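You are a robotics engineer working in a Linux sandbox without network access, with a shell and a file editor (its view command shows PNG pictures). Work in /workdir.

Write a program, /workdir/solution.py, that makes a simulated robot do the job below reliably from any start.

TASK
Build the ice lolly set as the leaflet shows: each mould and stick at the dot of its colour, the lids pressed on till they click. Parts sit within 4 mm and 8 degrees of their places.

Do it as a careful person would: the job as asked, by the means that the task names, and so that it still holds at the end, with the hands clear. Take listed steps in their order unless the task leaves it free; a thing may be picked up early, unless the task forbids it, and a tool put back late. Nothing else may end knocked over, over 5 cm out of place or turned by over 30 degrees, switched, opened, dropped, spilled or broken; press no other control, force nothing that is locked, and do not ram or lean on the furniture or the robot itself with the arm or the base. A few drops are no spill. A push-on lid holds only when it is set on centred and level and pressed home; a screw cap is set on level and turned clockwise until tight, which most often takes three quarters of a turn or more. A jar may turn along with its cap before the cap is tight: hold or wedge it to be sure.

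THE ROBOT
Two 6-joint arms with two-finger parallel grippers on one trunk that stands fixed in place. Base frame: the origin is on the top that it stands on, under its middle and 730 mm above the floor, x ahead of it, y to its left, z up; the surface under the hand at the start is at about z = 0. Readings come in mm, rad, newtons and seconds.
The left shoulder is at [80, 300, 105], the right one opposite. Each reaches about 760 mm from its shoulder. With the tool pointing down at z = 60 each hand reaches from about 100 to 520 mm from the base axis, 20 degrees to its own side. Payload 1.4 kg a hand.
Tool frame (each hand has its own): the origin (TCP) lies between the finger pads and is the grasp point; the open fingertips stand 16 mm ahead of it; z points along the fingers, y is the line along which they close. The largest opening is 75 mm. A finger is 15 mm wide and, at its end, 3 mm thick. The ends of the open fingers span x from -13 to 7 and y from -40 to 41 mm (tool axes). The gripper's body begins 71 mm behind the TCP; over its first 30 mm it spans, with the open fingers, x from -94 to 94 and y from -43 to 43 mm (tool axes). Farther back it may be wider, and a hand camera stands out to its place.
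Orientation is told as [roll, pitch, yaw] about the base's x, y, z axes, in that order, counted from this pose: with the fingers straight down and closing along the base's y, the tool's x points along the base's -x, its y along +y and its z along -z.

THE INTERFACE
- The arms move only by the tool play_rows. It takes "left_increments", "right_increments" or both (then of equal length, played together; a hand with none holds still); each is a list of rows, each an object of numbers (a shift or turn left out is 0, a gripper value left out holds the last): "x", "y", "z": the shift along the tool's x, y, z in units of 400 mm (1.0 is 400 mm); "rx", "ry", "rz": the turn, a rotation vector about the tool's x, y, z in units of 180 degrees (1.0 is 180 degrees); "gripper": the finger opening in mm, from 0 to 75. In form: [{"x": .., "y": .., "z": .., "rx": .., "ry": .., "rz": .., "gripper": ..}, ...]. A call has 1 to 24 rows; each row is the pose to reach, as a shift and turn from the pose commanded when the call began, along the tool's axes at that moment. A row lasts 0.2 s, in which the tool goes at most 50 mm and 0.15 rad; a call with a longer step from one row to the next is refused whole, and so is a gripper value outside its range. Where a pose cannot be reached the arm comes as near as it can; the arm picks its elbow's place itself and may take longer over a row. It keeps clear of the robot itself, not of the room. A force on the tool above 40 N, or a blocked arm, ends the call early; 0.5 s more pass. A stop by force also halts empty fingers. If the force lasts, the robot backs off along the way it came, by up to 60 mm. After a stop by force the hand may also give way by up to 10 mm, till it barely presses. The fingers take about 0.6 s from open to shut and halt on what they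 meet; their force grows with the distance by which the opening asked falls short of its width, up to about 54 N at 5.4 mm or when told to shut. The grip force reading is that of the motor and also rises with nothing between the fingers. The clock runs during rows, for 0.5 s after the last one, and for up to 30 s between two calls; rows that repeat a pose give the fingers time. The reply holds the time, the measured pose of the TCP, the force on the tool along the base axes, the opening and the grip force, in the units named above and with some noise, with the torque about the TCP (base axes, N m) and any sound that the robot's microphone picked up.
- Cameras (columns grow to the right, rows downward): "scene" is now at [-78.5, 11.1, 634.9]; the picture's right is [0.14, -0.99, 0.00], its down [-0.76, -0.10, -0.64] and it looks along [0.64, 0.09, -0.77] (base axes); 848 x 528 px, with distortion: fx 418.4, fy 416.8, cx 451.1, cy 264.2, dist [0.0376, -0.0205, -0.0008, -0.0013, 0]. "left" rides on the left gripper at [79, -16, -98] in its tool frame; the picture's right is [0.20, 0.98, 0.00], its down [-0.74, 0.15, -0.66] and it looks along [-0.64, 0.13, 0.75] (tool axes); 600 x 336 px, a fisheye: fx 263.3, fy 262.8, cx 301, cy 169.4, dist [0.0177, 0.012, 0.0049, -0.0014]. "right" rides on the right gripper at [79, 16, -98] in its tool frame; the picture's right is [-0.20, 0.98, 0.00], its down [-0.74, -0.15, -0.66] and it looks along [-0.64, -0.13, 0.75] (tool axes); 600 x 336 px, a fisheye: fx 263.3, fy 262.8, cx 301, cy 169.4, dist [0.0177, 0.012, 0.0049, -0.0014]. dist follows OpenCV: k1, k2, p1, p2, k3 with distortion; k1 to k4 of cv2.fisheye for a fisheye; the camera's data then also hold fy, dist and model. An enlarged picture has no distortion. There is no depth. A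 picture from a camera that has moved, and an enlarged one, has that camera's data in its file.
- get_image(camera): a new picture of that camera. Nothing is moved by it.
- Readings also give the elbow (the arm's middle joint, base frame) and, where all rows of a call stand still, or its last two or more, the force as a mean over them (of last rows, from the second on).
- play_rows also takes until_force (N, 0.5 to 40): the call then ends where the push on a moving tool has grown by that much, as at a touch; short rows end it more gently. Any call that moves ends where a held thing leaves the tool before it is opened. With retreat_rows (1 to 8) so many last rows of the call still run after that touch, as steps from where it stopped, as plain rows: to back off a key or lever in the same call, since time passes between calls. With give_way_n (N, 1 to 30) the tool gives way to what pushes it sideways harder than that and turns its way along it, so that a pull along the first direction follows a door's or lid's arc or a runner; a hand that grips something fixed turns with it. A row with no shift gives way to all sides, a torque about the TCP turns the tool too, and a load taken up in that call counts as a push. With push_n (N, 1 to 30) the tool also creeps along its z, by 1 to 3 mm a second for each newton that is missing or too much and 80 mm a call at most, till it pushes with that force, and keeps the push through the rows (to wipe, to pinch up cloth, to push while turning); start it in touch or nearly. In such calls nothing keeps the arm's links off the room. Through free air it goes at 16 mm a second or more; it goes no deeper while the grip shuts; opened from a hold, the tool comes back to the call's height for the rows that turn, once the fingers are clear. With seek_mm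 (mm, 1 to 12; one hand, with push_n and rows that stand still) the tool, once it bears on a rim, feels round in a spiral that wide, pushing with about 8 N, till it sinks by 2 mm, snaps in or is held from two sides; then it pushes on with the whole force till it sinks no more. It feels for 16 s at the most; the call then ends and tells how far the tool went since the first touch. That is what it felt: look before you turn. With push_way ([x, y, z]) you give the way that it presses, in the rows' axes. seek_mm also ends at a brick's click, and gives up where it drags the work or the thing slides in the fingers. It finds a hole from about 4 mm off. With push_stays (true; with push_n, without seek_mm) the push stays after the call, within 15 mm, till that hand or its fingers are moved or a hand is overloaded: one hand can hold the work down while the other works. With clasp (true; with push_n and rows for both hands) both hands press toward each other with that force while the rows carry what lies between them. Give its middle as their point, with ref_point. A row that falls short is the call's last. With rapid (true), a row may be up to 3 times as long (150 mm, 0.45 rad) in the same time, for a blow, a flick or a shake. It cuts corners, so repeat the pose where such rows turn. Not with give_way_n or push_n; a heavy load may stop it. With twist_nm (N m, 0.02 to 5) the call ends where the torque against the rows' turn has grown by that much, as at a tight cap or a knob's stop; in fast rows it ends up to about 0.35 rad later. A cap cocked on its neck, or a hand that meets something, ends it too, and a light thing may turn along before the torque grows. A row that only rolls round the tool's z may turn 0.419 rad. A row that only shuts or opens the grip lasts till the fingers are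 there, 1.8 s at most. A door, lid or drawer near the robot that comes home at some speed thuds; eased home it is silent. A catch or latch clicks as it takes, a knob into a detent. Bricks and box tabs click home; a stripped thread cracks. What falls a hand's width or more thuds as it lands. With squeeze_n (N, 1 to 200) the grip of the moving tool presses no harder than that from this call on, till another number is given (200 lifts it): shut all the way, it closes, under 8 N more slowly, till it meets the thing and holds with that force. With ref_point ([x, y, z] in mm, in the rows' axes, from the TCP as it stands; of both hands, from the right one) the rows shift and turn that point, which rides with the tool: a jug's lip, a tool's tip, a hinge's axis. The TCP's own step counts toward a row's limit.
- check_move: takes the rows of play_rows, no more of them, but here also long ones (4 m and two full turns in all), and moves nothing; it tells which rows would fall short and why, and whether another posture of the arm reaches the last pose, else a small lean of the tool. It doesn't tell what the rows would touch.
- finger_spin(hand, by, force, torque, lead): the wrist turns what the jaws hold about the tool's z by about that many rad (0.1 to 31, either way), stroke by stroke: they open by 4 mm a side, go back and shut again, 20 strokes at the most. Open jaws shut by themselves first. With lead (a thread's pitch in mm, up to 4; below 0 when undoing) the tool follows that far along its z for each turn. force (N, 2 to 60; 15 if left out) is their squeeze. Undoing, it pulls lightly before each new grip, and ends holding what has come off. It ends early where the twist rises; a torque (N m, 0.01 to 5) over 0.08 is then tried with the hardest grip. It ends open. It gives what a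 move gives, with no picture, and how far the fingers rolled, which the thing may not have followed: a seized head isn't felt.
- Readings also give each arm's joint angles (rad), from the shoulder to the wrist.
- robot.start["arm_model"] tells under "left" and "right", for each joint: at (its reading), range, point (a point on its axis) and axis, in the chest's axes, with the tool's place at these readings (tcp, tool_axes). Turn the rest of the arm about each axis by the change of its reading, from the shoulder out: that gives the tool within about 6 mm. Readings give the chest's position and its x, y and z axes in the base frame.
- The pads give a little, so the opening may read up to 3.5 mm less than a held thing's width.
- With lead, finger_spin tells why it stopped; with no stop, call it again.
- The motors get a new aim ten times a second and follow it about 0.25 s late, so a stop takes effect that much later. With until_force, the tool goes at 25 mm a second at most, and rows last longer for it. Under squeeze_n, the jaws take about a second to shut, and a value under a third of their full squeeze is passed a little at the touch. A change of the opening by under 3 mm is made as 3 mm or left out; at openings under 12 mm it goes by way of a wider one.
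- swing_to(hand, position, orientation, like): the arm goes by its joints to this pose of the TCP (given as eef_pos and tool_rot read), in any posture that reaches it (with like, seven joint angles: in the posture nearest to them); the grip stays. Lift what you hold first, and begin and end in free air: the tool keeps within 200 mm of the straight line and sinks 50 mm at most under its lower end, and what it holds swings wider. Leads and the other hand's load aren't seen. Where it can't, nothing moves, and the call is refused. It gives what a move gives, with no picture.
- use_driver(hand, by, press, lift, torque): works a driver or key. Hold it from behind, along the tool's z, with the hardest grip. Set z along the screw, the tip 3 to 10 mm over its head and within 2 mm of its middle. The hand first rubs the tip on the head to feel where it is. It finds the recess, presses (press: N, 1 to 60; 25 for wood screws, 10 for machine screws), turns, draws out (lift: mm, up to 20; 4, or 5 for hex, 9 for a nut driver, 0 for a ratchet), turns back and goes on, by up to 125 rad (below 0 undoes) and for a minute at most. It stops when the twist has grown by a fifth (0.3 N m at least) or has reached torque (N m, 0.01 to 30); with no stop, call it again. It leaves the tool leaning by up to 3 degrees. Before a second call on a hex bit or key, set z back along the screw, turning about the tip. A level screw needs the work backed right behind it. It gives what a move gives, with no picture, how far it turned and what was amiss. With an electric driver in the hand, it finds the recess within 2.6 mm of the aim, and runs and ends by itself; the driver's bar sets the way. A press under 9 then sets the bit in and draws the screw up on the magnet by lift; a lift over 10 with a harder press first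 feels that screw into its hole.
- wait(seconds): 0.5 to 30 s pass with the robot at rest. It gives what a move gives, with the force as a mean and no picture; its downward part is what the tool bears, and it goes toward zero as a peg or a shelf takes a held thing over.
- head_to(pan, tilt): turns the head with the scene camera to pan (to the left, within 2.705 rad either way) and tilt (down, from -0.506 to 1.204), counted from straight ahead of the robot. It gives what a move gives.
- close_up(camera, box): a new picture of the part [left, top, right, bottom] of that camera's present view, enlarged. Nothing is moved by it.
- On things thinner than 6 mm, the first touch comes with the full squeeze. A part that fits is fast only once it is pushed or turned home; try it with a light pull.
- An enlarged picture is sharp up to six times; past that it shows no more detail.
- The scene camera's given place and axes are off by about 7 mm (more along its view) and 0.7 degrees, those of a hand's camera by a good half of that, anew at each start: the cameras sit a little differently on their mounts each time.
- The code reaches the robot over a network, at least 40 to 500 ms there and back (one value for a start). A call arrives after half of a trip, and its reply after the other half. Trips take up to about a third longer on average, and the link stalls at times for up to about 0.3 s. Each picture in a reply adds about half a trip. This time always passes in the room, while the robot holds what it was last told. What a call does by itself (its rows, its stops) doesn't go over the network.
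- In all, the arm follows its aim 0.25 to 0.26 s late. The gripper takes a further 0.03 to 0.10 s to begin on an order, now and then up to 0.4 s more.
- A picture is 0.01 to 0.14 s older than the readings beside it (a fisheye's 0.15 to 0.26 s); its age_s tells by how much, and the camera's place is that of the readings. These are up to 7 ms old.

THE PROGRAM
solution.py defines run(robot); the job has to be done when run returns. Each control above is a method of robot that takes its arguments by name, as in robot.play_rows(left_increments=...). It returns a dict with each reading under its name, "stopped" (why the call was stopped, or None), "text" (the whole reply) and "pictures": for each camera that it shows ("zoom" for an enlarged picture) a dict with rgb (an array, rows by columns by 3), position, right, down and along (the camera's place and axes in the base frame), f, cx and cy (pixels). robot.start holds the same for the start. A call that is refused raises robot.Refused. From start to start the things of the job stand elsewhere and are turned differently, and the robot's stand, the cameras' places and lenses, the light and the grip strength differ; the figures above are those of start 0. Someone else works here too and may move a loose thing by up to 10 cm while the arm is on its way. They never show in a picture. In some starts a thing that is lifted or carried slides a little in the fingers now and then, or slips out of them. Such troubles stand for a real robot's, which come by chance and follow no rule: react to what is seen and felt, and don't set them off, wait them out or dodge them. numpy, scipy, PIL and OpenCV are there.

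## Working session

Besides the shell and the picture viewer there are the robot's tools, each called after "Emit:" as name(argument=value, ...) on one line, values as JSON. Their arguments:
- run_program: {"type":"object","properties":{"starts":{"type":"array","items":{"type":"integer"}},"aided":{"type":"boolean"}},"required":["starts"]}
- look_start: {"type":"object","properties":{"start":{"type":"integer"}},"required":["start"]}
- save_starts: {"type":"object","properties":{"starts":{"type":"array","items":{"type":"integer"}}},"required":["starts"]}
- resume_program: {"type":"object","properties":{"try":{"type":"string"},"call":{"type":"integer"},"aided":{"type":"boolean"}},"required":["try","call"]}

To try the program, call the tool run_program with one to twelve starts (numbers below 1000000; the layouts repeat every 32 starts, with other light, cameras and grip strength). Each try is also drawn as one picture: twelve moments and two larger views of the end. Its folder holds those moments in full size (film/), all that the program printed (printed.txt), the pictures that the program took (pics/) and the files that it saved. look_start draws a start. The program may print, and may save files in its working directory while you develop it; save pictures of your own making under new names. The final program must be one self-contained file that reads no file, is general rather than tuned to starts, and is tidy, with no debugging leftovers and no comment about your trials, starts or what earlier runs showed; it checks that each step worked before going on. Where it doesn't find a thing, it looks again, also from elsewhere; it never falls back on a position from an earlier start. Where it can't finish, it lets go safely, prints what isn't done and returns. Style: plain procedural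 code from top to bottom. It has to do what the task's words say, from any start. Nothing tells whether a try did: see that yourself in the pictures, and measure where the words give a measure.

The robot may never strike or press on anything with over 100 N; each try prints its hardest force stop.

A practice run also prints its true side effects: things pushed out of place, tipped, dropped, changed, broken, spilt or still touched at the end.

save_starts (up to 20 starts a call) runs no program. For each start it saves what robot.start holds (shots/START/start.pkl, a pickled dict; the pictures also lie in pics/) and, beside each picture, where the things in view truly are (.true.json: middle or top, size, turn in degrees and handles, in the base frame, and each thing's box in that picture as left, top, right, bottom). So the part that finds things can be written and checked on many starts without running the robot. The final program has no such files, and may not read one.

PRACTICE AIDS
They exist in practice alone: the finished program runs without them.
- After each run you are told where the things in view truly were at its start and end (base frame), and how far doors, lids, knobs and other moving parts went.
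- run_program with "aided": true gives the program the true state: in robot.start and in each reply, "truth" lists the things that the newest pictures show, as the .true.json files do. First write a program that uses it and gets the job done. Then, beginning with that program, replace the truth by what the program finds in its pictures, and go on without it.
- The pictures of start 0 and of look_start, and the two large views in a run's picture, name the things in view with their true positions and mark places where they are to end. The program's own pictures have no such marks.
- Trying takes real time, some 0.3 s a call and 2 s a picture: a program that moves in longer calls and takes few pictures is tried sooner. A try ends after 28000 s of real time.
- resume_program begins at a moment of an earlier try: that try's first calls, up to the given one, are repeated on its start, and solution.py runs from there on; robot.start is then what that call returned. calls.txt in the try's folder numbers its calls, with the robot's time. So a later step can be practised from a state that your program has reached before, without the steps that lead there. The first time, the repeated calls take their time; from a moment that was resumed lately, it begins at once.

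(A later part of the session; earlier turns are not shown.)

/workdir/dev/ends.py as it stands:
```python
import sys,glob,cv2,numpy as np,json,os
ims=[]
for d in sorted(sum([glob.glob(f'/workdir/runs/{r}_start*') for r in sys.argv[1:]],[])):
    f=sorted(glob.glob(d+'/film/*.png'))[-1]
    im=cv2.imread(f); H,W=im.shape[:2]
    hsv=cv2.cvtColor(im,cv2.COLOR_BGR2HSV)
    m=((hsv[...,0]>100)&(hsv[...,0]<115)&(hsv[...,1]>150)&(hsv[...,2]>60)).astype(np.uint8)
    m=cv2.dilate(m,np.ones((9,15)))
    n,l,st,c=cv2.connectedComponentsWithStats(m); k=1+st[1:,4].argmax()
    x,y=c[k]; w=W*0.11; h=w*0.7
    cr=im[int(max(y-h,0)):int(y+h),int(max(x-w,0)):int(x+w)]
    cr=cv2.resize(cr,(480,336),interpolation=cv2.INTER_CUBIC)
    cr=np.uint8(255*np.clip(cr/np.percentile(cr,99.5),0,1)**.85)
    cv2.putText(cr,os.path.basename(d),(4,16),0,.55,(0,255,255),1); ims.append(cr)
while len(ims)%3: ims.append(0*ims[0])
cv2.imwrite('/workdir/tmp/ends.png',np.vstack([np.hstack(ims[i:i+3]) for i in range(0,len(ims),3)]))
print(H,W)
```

Emit:
run_program(starts=[246,247,248,249,250,251,252,253,254,255,256,257])

```text
start 246: the program ran to its end; ended at 948 s after 840 calls; force stops 0; side effects: none; picture: runs/070_start246/film.png
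truly, at the start (base frame, mm): lolly stand base middle [324.0, 38.0, 13.0], turned -93.0 degrees; end frame middle [370.0, -266.0, 43.0], turned 0.0 degrees; end frame middle [435.0, -266.0, 43.0], turned 0.0 degrees; mould deck middle [340.0, -170.0, 24.0], turned 0.0 degrees; lolly mould middle [328.0, 503.0, 38.0], turned -70.0 degrees; lolly stick middle [396.0, 354.0, 58.0], turned 2.0 degrees; lolly mould middle [525.0, 448.0, 38.0], turned 67.0 degrees; lolly stick middle [289.0, 351.0, 58.0], turned 2.0 degrees; lolly mould middle [287.0, 425.0, 47.0], turned 2.0 degrees; lolly stick middle [451.0, 356.0, 58.0], turned 2.0 degrees; lolly mould middle [405.0, 481.0, 38.0], turned 121.0 degrees; lolly stick middle [343.0, 353.0, 58.0], turned 2.0 degrees; lolly mould middle [247.0, 514.0, 38.0], turned 48.0 degrees; lolly stick middle [235.0, 350.0, 58.0], turned 2.0 degrees; lolly filler middle [357.0, -371.0, 32.0], turned -102.0 degrees; drip lid middle [291.0, 273.0, 17.0], turned 2.0 degrees
truly, at the end (base frame, mm): lolly stand base middle [324.0, 38.0, 13.0], turned -93.0 degrees; end frame middle [330.0, 170.0, 46.0], turned 87.0 degrees; end frame middle [318.0, -94.0, 46.0], turned 87.0 degrees; mould deck middle [323.0, 38.0, 65.0], turned -92.0 degrees; lolly mould middle [328.0, 138.0, 50.0], turned 88.0 degrees; lolly stick middle [328.0, 138.0, 85.0], turned -93.0 degrees; lolly mould middle [326.0, 98.0, 50.0], turned 88.0 degrees; lolly stick middle [326.0, 98.0, 85.0], turned -93.0 degrees; lolly mould middle [324.0, 58.0, 50.0], turned -93.0 degrees; lolly stick middle [324.0, 58.0, 85.0], turned -92.0 degrees; lolly mould middle [323.0, 18.0, 50.0], turned 88.0 degrees; lolly stick middle [323.0, 18.0, 85.0], turned -92.0 degrees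; lolly mould middle [321.0, -22.0, 50.0], turned -93.0 degrees; lolly stick middle [321.0, -22.0, 85.0], turned -93.0 degrees; lolly filler middle [319.0, -64.0, 66.0], turned -14.0 degrees; drip lid middle [323.0, 18.0, 89.0], turned -93.0 degrees
Trying again: the purple mould lies badly in the fingers
The set is built.

start 247: the program ran to its end; ended at 913 s after 839 calls; force stops 0; side effects: none; picture: runs/070_start247/film.png
truly, at the start (base frame, mm): lolly stand base middle [405.0, -13.0, 13.0], turned -89.0 degrees; end frame middle [420.0, -316.0, 43.0], turned 0.0 degrees; end frame middle [485.0, -316.0, 43.0], turned 0.0 degrees; mould deck middle [390.0, -220.0, 24.0], turned 0.0 degrees; lolly mould middle [395.0, 427.0, 38.0], turned -32.0 degrees; lolly stick middle [444.0, 294.0, 58.0], turned 0.0 degrees; lolly mould middle [565.0, 359.0, 11.0], turned -155.0 degrees; lolly stick middle [335.0, 294.0, 58.0], turned 0.0 degrees; lolly mould middle [332.0, 438.0, 38.0], turned 73.0 degrees; lolly stick middle [498.0, 294.0, 58.0], turned 0.0 degrees; lolly mould middle [462.0, 440.0, 38.0], turned -160.0 degrees; lolly stick middle [390.0, 294.0, 58.0], turned 0.0 degrees; lolly mould middle [190.0, 381.0, 38.0], turned -102.0 degrees; lolly stick middle [282.0, 294.0, 58.0], turned 0.0 degrees; lolly filler middle [291.0, -392.0, 32.0], turned -46.0 degrees; drip lid middle [339.0, 190.0, 17.0], turned -14.0 degrees
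truly, at the end (base frame, mm): lolly stand base middle [405.0, -13.0, 13.0], turned -89.0 degrees; end frame middle [403.0, 119.0, 46.0], turned 91.0 degrees; end frame middle [407.0, -145.0, 46.0], turned 91.0 degrees; mould deck middle [406.0, -14.0, 65.0], turned -89.0 degrees; lolly mould middle [404.0, 86.0, 50.0], turned -89.0 degrees; lolly stick middle [403.0, 86.0, 85.0], turned -89.0 degrees; lolly mould middle [405.0, 46.0, 50.0], turned 91.0 degrees; lolly stick middle [405.0, 46.0, 85.0], turned -88.0 degrees; lolly mould middle [406.0, 6.0, 50.0], turned -89.0 degrees; lolly stick middle [406.0, 6.0, 85.0], turned -87.0 degrees; lolly mould middle [406.0, -34.0, 50.0], turned 91.0 degrees; lolly stick middle [407.0, -34.0, 85.0], turned -89.0 degrees; lolly mould middle [407.0, -74.0, 50.0], turned 91.0 degrees; lolly stick middle [407.0, -74.0, 85.0], turned -89.0 degrees; lolly filler middle [406.0, -116.0, 66.0], turned 126.0 degrees; drip lid middle [406.0, -34.0, 89.0], turned -89.0 degrees
Trying again: the orange mould is not where it was
The set is built.

start 248: the program ran to its end; ended at 1019 s after 789 calls; force stops 0; side effects: none; picture: runs/070_start248/film.png
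truly, at the start (base frame, mm): lolly stand base middle [373.0, 10.0, 13.0], turned -91.0 degrees; end frame middle [385.0, -340.0, 43.0], turned -3.0 degrees; end frame middle [450.0, -343.0, 43.0], turned -3.0 degrees; mould deck middle [361.0, -242.0, 24.0], turned -3.0 degrees; lolly mould middle [390.0, 368.0, 47.0], turned 0.0 degrees; lolly stick middle [443.0, 294.0, 58.0], turned 0.0 degrees; lolly mould middle [498.0, 368.0, 47.0], turned 0.0 degrees; lolly stick middle [337.0, 294.0, 58.0], turned 0.0 degrees; lolly mould middle [336.0, 368.0, 47.0], turned 0.0 degrees; lolly stick middle [499.0, 294.0, 58.0], turned 0.0 degrees; lolly mould middle [444.0, 368.0, 47.0], turned 0.0 degrees; lolly stick middle [391.0, 294.0, 58.0], turned 0.0 degrees; lolly mould middle [233.0, 371.0, 38.0], turned 8.0 degrees; lolly stick middle [283.0, 294.0, 58.0], turned 0.0 degrees; lolly filler middle [481.0, -122.0, 32.0], turned -15.0 degrees; drip lid middle [322.0, 249.0, 17.0], turned -84.0 degrees
truly, at the end (base frame, mm): lolly stand base middle [373.0, 10.0, 13.0], turned -91.0 degrees; end frame middle [376.0, 142.0, 46.0], turned 89.0 degrees; end frame middle [371.0, -122.0, 46.0], turned 89.0 degrees; mould deck middle [373.0, 11.0, 65.0], turned -91.0 degrees; lolly mould middle [375.0, 111.0, 50.0], turned -91.0 degrees; lolly stick middle [375.0, 111.0, 85.0], turned -91.0 degrees; lolly mould middle [374.0, 71.0, 50.0], turned -91.0 degrees; lolly stick middle [375.0, 71.0, 85.0], turned -91.0 degrees; lolly mould middle [374.0, 30.0, 50.0], turned -91.0 degrees; lolly stick middle [374.0, 30.0, 85.0], turned -91.0 degrees; lolly mould middle [373.0, -10.0, 50.0], turned -91.0 degrees; lolly stick middle [373.0, -10.0, 85.0], turned -91.0 degrees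; lolly mould middle [373.0, -50.0, 50.0], turned -91.0 degrees; lolly stick middle [373.0, -50.0, 85.0], turned -91.0 degrees; lolly filler middle [371.0, -91.0, 66.0], turned 72.0 degrees; drip lid middle [373.0, -10.0, 89.0], turned -91.0 degrees
The set is built.

start 249: the program ran to its end; ended at 1217 s after 919 calls; force stops 0; side effects: none; picture: runs/070_start249/film.png
truly, at the start (base frame, mm): lolly stand base middle [409.0, 3.0, 13.0], turned -109.0 degrees; end frame middle [405.0, -312.0, 43.0], turned 2.0 degrees; end frame middle [470.0, -309.0, 43.0], turned 2.0 degrees; mould deck middle [371.0, -217.0, 24.0], turned 2.0 degrees; lolly mould middle [369.0, 441.0, 38.0], turned 109.0 degrees; lolly stick middle [443.0, 294.0, 58.0], turned 0.0 degrees; lolly mould middle [552.0, 319.0, 38.0], turned -69.0 degrees; lolly stick middle [337.0, 294.0, 58.0], turned 0.0 degrees; lolly mould middle [336.0, 368.0, 47.0], turned 0.0 degrees; lolly stick middle [499.0, 294.0, 58.0], turned 0.0 degrees; lolly mould middle [444.0, 368.0, 47.0], turned 0.0 degrees; lolly stick middle [391.0, 294.0, 58.0], turned 0.0 degrees; lolly mould middle [241.0, 429.0, 38.0], turned -111.0 degrees; lolly stick middle [283.0, 294.0, 58.0], turned 0.0 degrees; lolly filler middle [581.0, -353.0, 32.0], turned 124.0 degrees; drip lid middle [336.0, 216.0, 17.0], turned 0.0 degrees
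truly, at the end (base frame, mm): lolly stand base middle [409.0, 3.0, 13.0], turned -109.0 degrees; end frame middle [453.0, 128.0, 46.0], turned 71.0 degrees; end frame middle [365.0, -121.0, 46.0], turned 71.0 degrees; mould deck middle [409.0, 3.0, 65.0], turned -109.0 degrees; lolly mould middle [443.0, 97.0, 50.0], turned 71.0 degrees; lolly stick middle [443.0, 98.0, 85.0], turned 71.0 degrees; lolly mould middle [430.0, 60.0, 50.0], turned -109.0 degrees; lolly stick middle [430.0, 60.0, 85.0], turned 70.0 degrees; lolly mould middle [416.0, 21.0, 50.0], turned -109.0 degrees; lolly stick middle [417.0, 21.0, 85.0], turned 71.0 degrees; lolly mould middle [402.0, -16.0, 50.0], turned -109.0 degrees; lolly stick middle [403.0, -17.0, 85.0], turned 71.0 degrees; lolly mould middle [389.0, -53.0, 50.0], turned 71.0 degrees; lolly stick middle [390.0, -54.0, 85.0], turned -109.0 degrees; lolly filler middle [375.0, -94.0, 66.0], turned 175.0 degrees; drip lid middle [402.0, -16.0, 89.0], turned 70.0 degrees
Trying again: the purple mould is not in its place
The set is built.

start 250: the program ran to its end; ended at 962 s after 797 calls; force stops 0; side effects: none; picture: runs/070_start250/film.png
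truly, at the start (base frame, mm): lolly stand base middle [374.0, -13.0, 13.0], turned -92.0 degrees; end frame middle [416.0, -346.0, 43.0], turned 8.0 degrees; end frame middle [480.0, -337.0, 43.0], turned 8.0 degrees; mould deck middle [372.0, -256.0, 24.0], turned 8.0 degrees; lolly mould middle [405.0, 420.0, 38.0], turned -11.0 degrees; lolly stick middle [443.0, 294.0, 58.0], turned 0.0 degrees; lolly mould middle [547.0, 371.0, 38.0], turned -32.0 degrees; lolly stick middle [337.0, 294.0, 58.0], turned 0.0 degrees; lolly mould middle [311.0, 365.0, 47.0], turned 172.0 degrees; lolly stick middle [499.0, 294.0, 58.0], turned 0.0 degrees; lolly mould middle [464.0, 460.0, 38.0], turned -32.0 degrees; lolly stick middle [391.0, 294.0, 58.0], turned 0.0 degrees; lolly mould middle [239.0, 377.0, 38.0], turned -24.0 degrees; lolly stick middle [283.0, 294.0, 58.0], turned 0.0 degrees; lolly filler middle [469.0, -65.0, 32.0], turned 128.0 degrees; drip lid middle [336.0, 226.0, 17.0], turned 3.0 degrees
truly, at the end (base frame, mm): lolly stand base middle [374.0, -13.0, 13.0], turned -92.0 degrees; end frame middle [368.0, -145.0, 46.0], turned 88.0 degrees; end frame middle [379.0, 119.0, 46.0], turned 88.0 degrees; mould deck middle [373.0, -13.0, 65.0], turned -92.0 degrees; lolly mould middle [378.0, 87.0, 50.0], turned -92.0 degrees; lolly stick middle [377.0, 86.0, 85.0], turned -92.0 degrees; lolly mould middle [375.0, 47.0, 50.0], turned -92.0 degrees; lolly stick middle [376.0, 46.0, 85.0], turned -93.0 degrees; lolly mould middle [374.0, 7.0, 50.0], turned 88.0 degrees; lolly stick middle [373.0, 7.0, 85.0], turned -93.0 degrees; lolly mould middle [372.0, -33.0, 50.0], turned -92.0 degrees; lolly stick middle [372.0, -33.0, 85.0], turned -92.0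 degrees; lolly mould middle [371.0, -73.0, 50.0], turned -92.0 degrees; lolly stick middle [371.0, -72.0, 85.0], turned -93.0 degrees; lolly filler middle [368.0, -114.0, 66.0], turned 124.0 degrees; drip lid middle [378.0, 87.0, 89.0], turned 87.0 degrees
The set is built.

start 251: the program ran to its end; ended at 931 s after 852 calls; force stops 0; side effects: none; picture: runs/070_start251/film.png
truly, at the start (base frame, mm): lolly stand base middle [408.0, -6.0, 13.0], turned -81.0 degrees; end frame middle [420.0, -316.0, 43.0], turned 0.0 degrees; end frame middle [485.0, -316.0, 43.0], turned 0.0 degrees; mould deck middle [390.0, -220.0, 24.0], turned 0.0 degrees; lolly mould middle [390.0, 368.0, 47.0], turned 0.0 degrees; lolly stick middle [443.0, 294.0, 58.0], turned 0.0 degrees; lolly mould middle [576.0, 372.0, 38.0], turned -56.0 degrees; lolly stick middle [337.0, 294.0, 58.0], turned 0.0 degrees; lolly mould middle [333.0, 445.0, 11.0], turned -35.0 degrees; lolly stick middle [499.0, 294.0, 58.0], turned 0.0 degrees; lolly mould middle [444.0, 368.0, 47.0], turned 0.0 degrees; lolly stick middle [391.0, 294.0, 58.0], turned 0.0 degrees; lolly mould middle [271.0, 473.0, 38.0], turned -32.0 degrees; lolly stick middle [283.0, 294.0, 58.0], turned 0.0 degrees; lolly filler middle [292.0, -381.0, 32.0], turned -162.0 degrees; drip lid middle [336.0, 204.0, 17.0], turned -146.0 degrees
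truly, at the end (base frame, mm): lolly stand base middle [408.0, -6.0, 13.0], turned -81.0 degrees; end frame middle [388.0, 125.0, 46.0], turned 99.0 degrees; end frame middle [427.0, -136.0, 46.0], turned 99.0 degrees; mould deck middle [407.0, -5.0, 65.0], turned -81.0 degrees; lolly mould middle [392.0, 93.0, 50.0], turned -81.0 degrees; lolly stick middle [393.0, 93.0, 85.0], turned -80.0 degrees; lolly mould middle [398.0, 54.0, 50.0], turned -81.0 degrees; lolly stick middle [398.0, 54.0, 85.0], turned -81.0 degrees; lolly mould middle [405.0, 14.0, 50.0], turned -81.0 degrees; lolly stick middle [404.0, 14.0, 85.0], turned -82.0 degrees; lolly mould middle [410.0, -25.0, 50.0], turned -81.0 degrees; lolly stick middle [410.0, -25.0, 85.0], turned -82.0 degrees; lolly mould middle [416.0, -65.0, 50.0], turned -81.0 degrees; lolly stick middle [416.0, -65.0, 85.0], turned -81.0 degrees; lolly filler middle [423.0, -106.0, 66.0], turned -86.0 degrees; drip lid middle [416.0, -65.0, 89.0], turned 99.0 degrees
Trying again: the pink filler is not where it was
The set is built.

start 252: the program ran to its end; ended at 920 s after 800 calls; force stops 0; side effects: none; picture: runs/070_start252/film.png
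truly, at the start (base frame, mm): lolly stand base middle [377.0, 7.0, 13.0], turned -100.0 degrees; end frame middle [391.0, -313.0, 43.0], turned -2.0 degrees; end frame middle [456.0, -315.0, 43.0], turned -2.0 degrees; mould deck middle [364.0, -216.0, 24.0], turned -2.0 degrees; lolly mould middle [426.0, 460.0, 38.0], turned 42.0 degrees; lolly stick middle [445.0, 294.0, 58.0], turned 0.0 degrees; lolly mould middle [544.0, 326.0, 38.0], turned 137.0 degrees; lolly stick middle [337.0, 294.0, 58.0], turned 0.0 degrees; lolly mould middle [341.0, 460.0, 38.0], turned 17.0 degrees; lolly stick middle [499.0, 294.0, 58.0], turned 0.0 degrees; lolly mould middle [467.0, 393.0, 47.0], turned -143.0 degrees; lolly stick middle [391.0, 294.0, 58.0], turned 0.0 degrees; lolly mould middle [289.0, 429.0, 38.0], turned -84.0 degrees; lolly stick middle [283.0, 294.0, 58.0], turned 0.0 degrees; lolly filler middle [308.0, -341.0, 41.0], turned 48.0 degrees; drip lid middle [311.0, 242.0, 17.0], turned 34.0 degrees
truly, at the end (base frame, mm): lolly stand base middle [377.0, 7.0, 13.0], turned -100.0 degrees; end frame middle [400.0, 137.0, 46.0], turned 80.0 degrees; end frame middle [355.0, -123.0, 46.0], turned 80.0 degrees; mould deck middle [377.0, 6.0, 65.0], turned -100.0 degrees; lolly mould middle [395.0, 105.0, 50.0], turned -100.0 degrees; lolly stick middle [394.0, 105.0, 85.0], turned -100.0 degrees; lolly mould middle [387.0, 65.0, 50.0], turned 80.0 degrees; lolly stick middle [387.0, 65.0, 85.0], turned -100.0 degrees; lolly mould middle [380.0, 26.0, 50.0], turned -100.0 degrees; lolly stick middle [380.0, 27.0, 85.0], turned -100.0 degrees; lolly mould middle [374.0, -14.0, 50.0], turned 80.0 degrees; lolly stick middle [375.0, -14.0, 85.0], turned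 -99.0 degrees; lolly mould middle [367.0, -53.0, 50.0], turned 80.0 degrees; lolly stick middle [367.0, -53.0, 85.0], turned -101.0 degrees; lolly filler middle [360.0, -94.0, 66.0], turned 131.0 degrees; drip lid middle [374.0, -14.0, 89.0], turned -100.0 degrees
The set is built.

start 253: the program ran to its end; ended at 1345 s after 992 calls; force stops 0; side effects: none; picture: runs/070_start253/film.png
truly, at the start (base frame, mm): lolly stand base middle [410.0, -22.0, 13.0], turned -91.0 degrees; end frame middle [378.0, -349.0, 43.0], turned -9.0 degrees; end frame middle [442.0, -359.0, 43.0], turned -9.0 degrees; mould deck middle [363.0, -249.0, 24.0], turned -9.0 degrees; lolly mould middle [377.0, 447.0, 38.0], turned -177.0 degrees; lolly stick middle [443.0, 294.0, 58.0], turned 0.0 degrees; lolly mould middle [517.0, 439.0, 38.0], turned -1.0 degrees; lolly stick middle [337.0, 294.0, 58.0], turned 0.0 degrees; lolly mould middle [336.0, 368.0, 47.0], turned 0.0 degrees; lolly stick middle [499.0, 294.0, 58.0], turned 0.0 degrees; lolly mould middle [439.0, 443.0, 38.0], turned 7.0 degrees; lolly stick middle [391.0, 294.0, 58.0], turned 0.0 degrees; lolly mould middle [226.0, 342.0, 38.0], turned -93.0 degrees; lolly stick middle [283.0, 294.0, 58.0], turned 0.0 degrees; lolly filler middle [595.0, -293.0, 32.0], turned -173.0 degrees; drip lid middle [336.0, 216.0, 17.0], turned 0.0 degrees
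truly, at the end (base frame, mm): lolly stand base middle [486.0, -27.0, 13.0], turned -95.0 degrees; end frame middle [498.0, 104.0, 46.0], turned 85.0 degrees; end frame middle [474.0, -158.0, 46.0], turned 85.0 degrees; mould deck middle [487.0, -28.0, 65.0], turned -95.0 degrees; lolly mould middle [496.0, 72.0, 50.0], turned 85.0 degrees; lolly stick middle [496.0, 72.0, 85.0], turned -95.0 degrees; lolly mould middle [492.0, 32.0, 50.0], turned -95.0 degrees; lolly stick middle [491.0, 32.0, 85.0], turned -94.0 degrees; lolly mould middle [488.0, -8.0, 50.0], turned -95.0 degrees; lolly stick middle [488.0, -8.0, 85.0], turned -96.0 degrees; lolly mould middle [485.0, -48.0, 50.0], turned -95.0 degrees; lolly stick middle [485.0, -48.0, 85.0], turned -94.0 degrees; lolly mould middle [480.0, -87.0, 50.0], turned -95.0 degrees; lolly stick middle [481.0, -87.0, 85.0], turned -92.0 degrees; lolly filler middle [478.0, -129.0, 66.0], turned -108.0 degrees; drip lid middle [496.0, 72.0, 89.0], turned 85.0 degrees
Trying again: the white lid does not show in the fingers
Trying again: the purple stick is not in its place
The set is built.

start 254: the program ran to its end; ended at 992 s after 898 calls; force stops 0; side effects: none; picture: runs/070_start254/film.png
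truly, at the start (base frame, mm): lolly stand base middle [400.0, -5.0, 13.0], turned -94.0 degrees; end frame middle [401.0, -316.0, 43.0], turned 5.0 degrees; end frame middle [466.0, -311.0, 43.0], turned 5.0 degrees; mould deck middle [363.0, -223.0, 24.0], turned 5.0 degrees; lolly mould middle [390.0, 368.0, 47.0], turned 0.0 degrees; lolly stick middle [443.0, 294.0, 58.0], turned 0.0 degrees; lolly mould middle [600.0, 349.0, 11.0], turned 6.0 degrees; lolly stick middle [337.0, 294.0, 58.0], turned 0.0 degrees; lolly mould middle [344.0, 438.0, 38.0], turned 133.0 degrees; lolly stick middle [499.0, 294.0, 58.0], turned 0.0 degrees; lolly mould middle [472.0, 423.0, 38.0], turned -110.0 degrees; lolly stick middle [391.0, 294.0, 58.0], turned 0.0 degrees; lolly mould middle [194.0, 401.0, 19.0], turned -80.0 degrees; lolly stick middle [283.0, 294.0, 58.0], turned 0.0 degrees; lolly filler middle [262.0, -310.0, 41.0], turned 146.0 degrees; drip lid middle [336.0, 195.0, 17.0], turned -97.0 degrees
truly, at the end (base frame, mm): lolly stand base middle [400.0, -5.0, 13.0], turned -94.0 degrees; end frame middle [408.0, 127.0, 46.0], turned 86.0 degrees; end frame middle [391.0, -137.0, 46.0], turned 86.0 degrees; mould deck middle [399.0, -6.0, 65.0], turned -94.0 degrees; lolly mould middle [406.0, 94.0, 50.0], turned -94.0 degrees; lolly stick middle [405.0, 93.0, 85.0], turned -93.0 degrees; lolly mould middle [403.0, 55.0, 50.0], turned -94.0 degrees; lolly stick middle [403.0, 54.0, 85.0], turned -93.0 degrees; lolly mould middle [400.0, 14.0, 50.0], turned 86.0 degrees; lolly stick middle [400.0, 14.0, 85.0], turned -93.0 degrees; lolly mould middle [398.0, -26.0, 50.0], turned -94.0 degrees; lolly stick middle [397.0, -25.0, 85.0], turned -93.0 degrees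; lolly mould middle [396.0, -66.0, 50.0], turned 86.0 degrees; lolly stick middle [395.0, -65.0, 85.0], turned -93.0 degrees; lolly filler middle [392.0, -108.0, 66.0], turned -47.0 degrees; drip lid middle [400.0, 14.0, 89.0], turned 86.0 degrees
The set is built.

start 255: the program ran to its end; ended at 973 s after 803 calls; force stops 0; side effects: none; picture: runs/070_start255/film.png
truly, at the start (base frame, mm): lolly stand base middle [325.0, 51.0, 13.0], turned -82.0 degrees; end frame middle [370.0, -266.0, 43.0], turned 0.0 degrees; end frame middle [435.0, -266.0, 43.0], turned 0.0 degrees; mould deck middle [340.0, -170.0, 24.0], turned 0.0 degrees; lolly mould middle [314.0, 474.0, 38.0], turned -62.0 degrees; lolly stick middle [393.0, 344.0, 58.0], turned 0.0 degrees; lolly mould middle [428.0, 487.0, 38.0], turned -103.0 degrees; lolly stick middle [287.0, 344.0, 58.0], turned 0.0 degrees; lolly mould middle [286.0, 418.0, 47.0], turned 0.0 degrees; lolly stick middle [449.0, 344.0, 58.0], turned 0.0 degrees; lolly mould middle [394.0, 418.0, 47.0], turned 0.0 degrees; lolly stick middle [341.0, 344.0, 58.0], turned 0.0 degrees; lolly mould middle [214.0, 502.0, 38.0], turned -154.0 degrees; lolly stick middle [233.0, 344.0, 58.0], turned 0.0 degrees; lolly filler middle [476.0, -362.0, 32.0], turned 115.0 degrees; drip lid middle [285.0, 239.0, 17.0], turned -95.0 degrees
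truly, at the end (base frame, mm): lolly stand base middle [325.0, 51.0, 13.0], turned -82.0 degrees; end frame middle [306.0, 181.0, 46.0], turned 98.0 degrees; end frame middle [344.0, -80.0, 46.0], turned 98.0 degrees; mould deck middle [325.0, 51.0, 65.0], turned -82.0 degrees; lolly mould middle [310.0, 150.0, 50.0], turned 98.0 degrees; lolly stick middle [310.0, 151.0, 85.0], turned -81.0 degrees; lolly mould middle [316.0, 111.0, 50.0], turned 98.0 degrees; lolly stick middle [316.0, 111.0, 85.0], turned -81.0 degrees; lolly mould middle [322.0, 71.0, 50.0], turned -82.0 degrees; lolly stick middle [322.0, 71.0, 85.0], turned -83.0 degrees; lolly mould middle [327.0, 31.0, 50.0], turned -82.0 degrees; lolly stick middle [327.0, 31.0, 85.0], turned -82.0 degrees; lolly mould middle [333.0, -8.0, 50.0], turned 98.0 degrees; lolly stick middle [333.0, -8.0, 85.0], turned -82.0 degrees; lolly filler middle [340.0, -49.0, 66.0], turned -144.0 degrees; drip lid middle [316.0, 111.0, 89.0], turned -82.0 degrees
Trying again: the white lid lies badly in the fingers
The set is built.

start 256: the program ran to its end; ended at 904 s after 838 calls; force stops 0; side effects: none; picture: runs/070_start256/film.png
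truly, at the start (base frame, mm): lolly stand base middle [322.0, 51.0, 13.0], turned -81.0 degrees; end frame middle [370.0, -266.0, 43.0], turned 0.0 degrees; end frame middle [435.0, -266.0, 43.0], turned 0.0 degrees; mould deck middle [340.0, -170.0, 24.0], turned 0.0 degrees; lolly mould middle [379.0, 516.0, 38.0], turned 46.0 degrees; lolly stick middle [393.0, 344.0, 58.0], turned 0.0 degrees; lolly mould middle [540.0, 356.0, 11.0], turned 164.0 degrees; lolly stick middle [287.0, 344.0, 58.0], turned 0.0 degrees; lolly mould middle [295.0, 473.0, 38.0], turned -112.0 degrees; lolly stick middle [449.0, 344.0, 58.0], turned 0.0 degrees; lolly mould middle [394.0, 418.0, 47.0], turned 0.0 degrees; lolly stick middle [341.0, 344.0, 58.0], turned 0.0 degrees; lolly mould middle [208.0, 483.0, 38.0], turned -105.0 degrees; lolly stick middle [233.0, 344.0, 58.0], turned 0.0 degrees; lolly filler middle [392.0, -364.0, 32.0], turned -83.0 degrees; drip lid middle [286.0, 266.0, 17.0], turned 0.0 degrees
truly, at the end (base frame, mm): lolly stand base middle [322.0, 51.0, 13.0], turned -81.0 degrees; end frame middle [342.0, -79.0, 46.0], turned -81.0 degrees; end frame middle [301.0, 182.0, 46.0], turned 99.0 degrees; mould deck middle [321.0, 52.0, 65.0], turned -81.0 degrees; lolly mould middle [306.0, 151.0, 50.0], turned -81.0 degrees; lolly stick middle [305.0, 151.0, 85.0], turned -81.0 degrees; lolly mould middle [312.0, 111.0, 50.0], turned 99.0 degrees; lolly stick middle [312.0, 112.0, 85.0], turned -81.0 degrees; lolly mould middle [317.0, 72.0, 50.0], turned 99.0 degrees; lolly stick middle [317.0, 72.0, 85.0], turned -81.0 degrees; lolly mould middle [324.0, 32.0, 50.0], turned -81.0 degrees; lolly stick middle [323.0, 32.0, 85.0], turned -81.0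 degrees; lolly mould middle [330.0, -7.0, 50.0], turned 99.0 degrees; lolly stick middle [329.0, -7.0, 85.0], turned -81.0 degrees; lolly filler middle [337.0, -50.0, 66.0], turned 116.0 degrees; drip lid middle [312.0, 111.0, 89.0], turned 99.0 degrees
The set is built.

start 257: the program ran to its end; ended at 1117 s after 910 calls; force stops 0; side effects: none; picture: runs/070_start257/film.png
truly, at the start (base frame, mm): lolly stand base middle [331.0, 42.0, 13.0], turned -79.0 degrees; end frame middle [370.0, -266.0, 43.0], turned 0.0 degrees; end frame middle [435.0, -266.0, 43.0], turned 0.0 degrees; mould deck middle [340.0, -170.0, 24.0], turned 0.0 degrees; lolly mould middle [360.0, 466.0, 38.0], turned -90.0 degrees; lolly stick middle [393.0, 344.0, 58.0], turned 0.0 degrees; lolly mould middle [527.0, 409.0, 38.0], turned -147.0 degrees; lolly stick middle [287.0, 344.0, 58.0], turned 0.0 degrees; lolly mould middle [280.0, 500.0, 38.0], turned -67.0 degrees; lolly stick middle [449.0, 344.0, 58.0], turned 0.0 degrees; lolly mould middle [394.0, 418.0, 47.0], turned 0.0 degrees; lolly stick middle [341.0, 344.0, 58.0], turned 0.0 degrees; lolly mould middle [233.0, 489.0, 11.0], turned -89.0 degrees; lolly stick middle [233.0, 344.0, 58.0], turned 0.0 degrees; lolly filler middle [281.0, -351.0, 32.0], turned 62.0 degrees; drip lid middle [282.0, 291.0, 17.0], turned -12.0 degrees
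truly, at the end (base frame, mm): lolly stand base middle [331.0, 42.0, 13.0], turned -79.0 degrees; end frame middle [305.0, 171.0, 46.0], turned 101.0 degrees; end frame middle [357.0, -88.0, 46.0], turned 101.0 degrees; mould deck middle [330.0, 41.0, 65.0], turned -79.0 degrees; lolly mould middle [311.0, 139.0, 50.0], turned -79.0 degrees; lolly stick middle [311.0, 139.0, 85.0], turned -78.0 degrees; lolly mould middle [318.0, 99.0, 50.0], turned 101.0 degrees; lolly stick middle [318.0, 99.0, 85.0], turned -79.0 degrees; lolly mould middle [326.0, 60.0, 50.0], turned -79.0 degrees; lolly stick middle [326.0, 60.0, 85.0], turned -77.0 degrees; lolly mould middle [335.0, 21.0, 50.0], turned -79.0 degrees; lolly stick middle [334.0, 21.0, 85.0], turned -79.0 degrees; lolly mould middle [343.0, -18.0, 50.0], turned 101.0 degrees; lolly stick middle [343.0, -18.0, 85.0], turned -79.0 degrees; lolly filler middle [350.0, -60.0, 66.0], turned -117.0 degrees; drip lid middle [311.0, 139.0, 89.0], turned 102.0 degrees
Trying again: the right arm was stopped: stopped in row 4 (right hand): the held thing left the tool; the commanded pose is now the measured one
Trying again: no lid can be taken hold of
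Trying again: no lid can be taken hold of
Trying again: the right arm was stopped: out of reach
The set is built.
```

```bash
cd /workdir && cmp solution.py tmp/solution_070.py && cat src/p*.py | cmp - solution.py && wc -l solution.py && python3 dev/ends.py 070 && ls runs | tail -14
```

```text
2219 solution.py
400 640
069_start244
069_start245
070_start246
070_start247
070_start248
070_start249
070_start250
070_start251
070_start252
070_start253
070_start254
070_start255
070_start256
070_start257
```

View /workdir/tmp/ends.png

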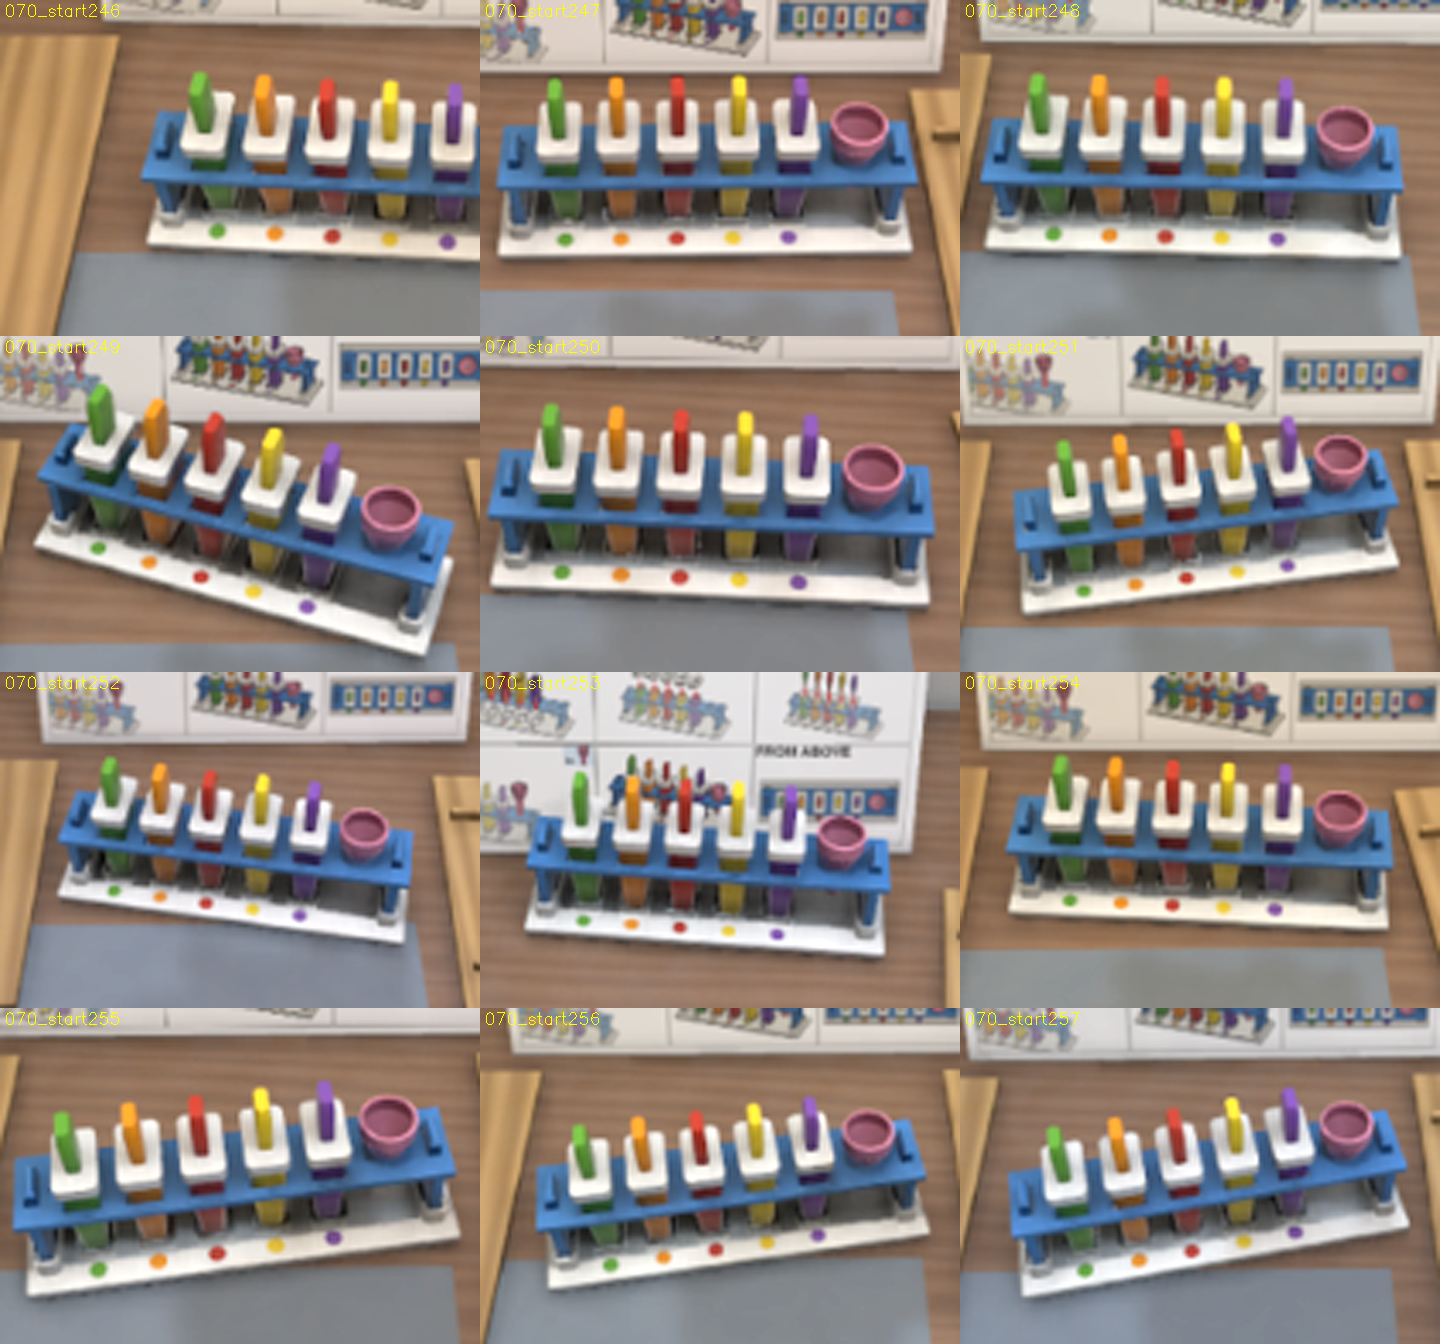

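```bash
cd /workdir && for s in 253 257; do echo "== $s"; cat runs/070_start$s/printed.txt; ls runs/070_start$s; done
```

```text
== 253
Trying again: the white lid does not show in the fingers
Trying again: the purple stick is not in its place
The set is built.
calls.txt
film
film.png
pics
printed.txt
solution.py
== 257
Trying again: the right arm was stopped: stopped in row 4 (right hand): the held thing left the tool; the commanded pose is now the measured one
Trying again: no lid can be taken hold of
Trying again: no lid can be taken hold of
Trying again: the right arm was stopped: out of reach
The set is built.
calls.txt
film
film.png
pics
printed.txt
solution.py
```

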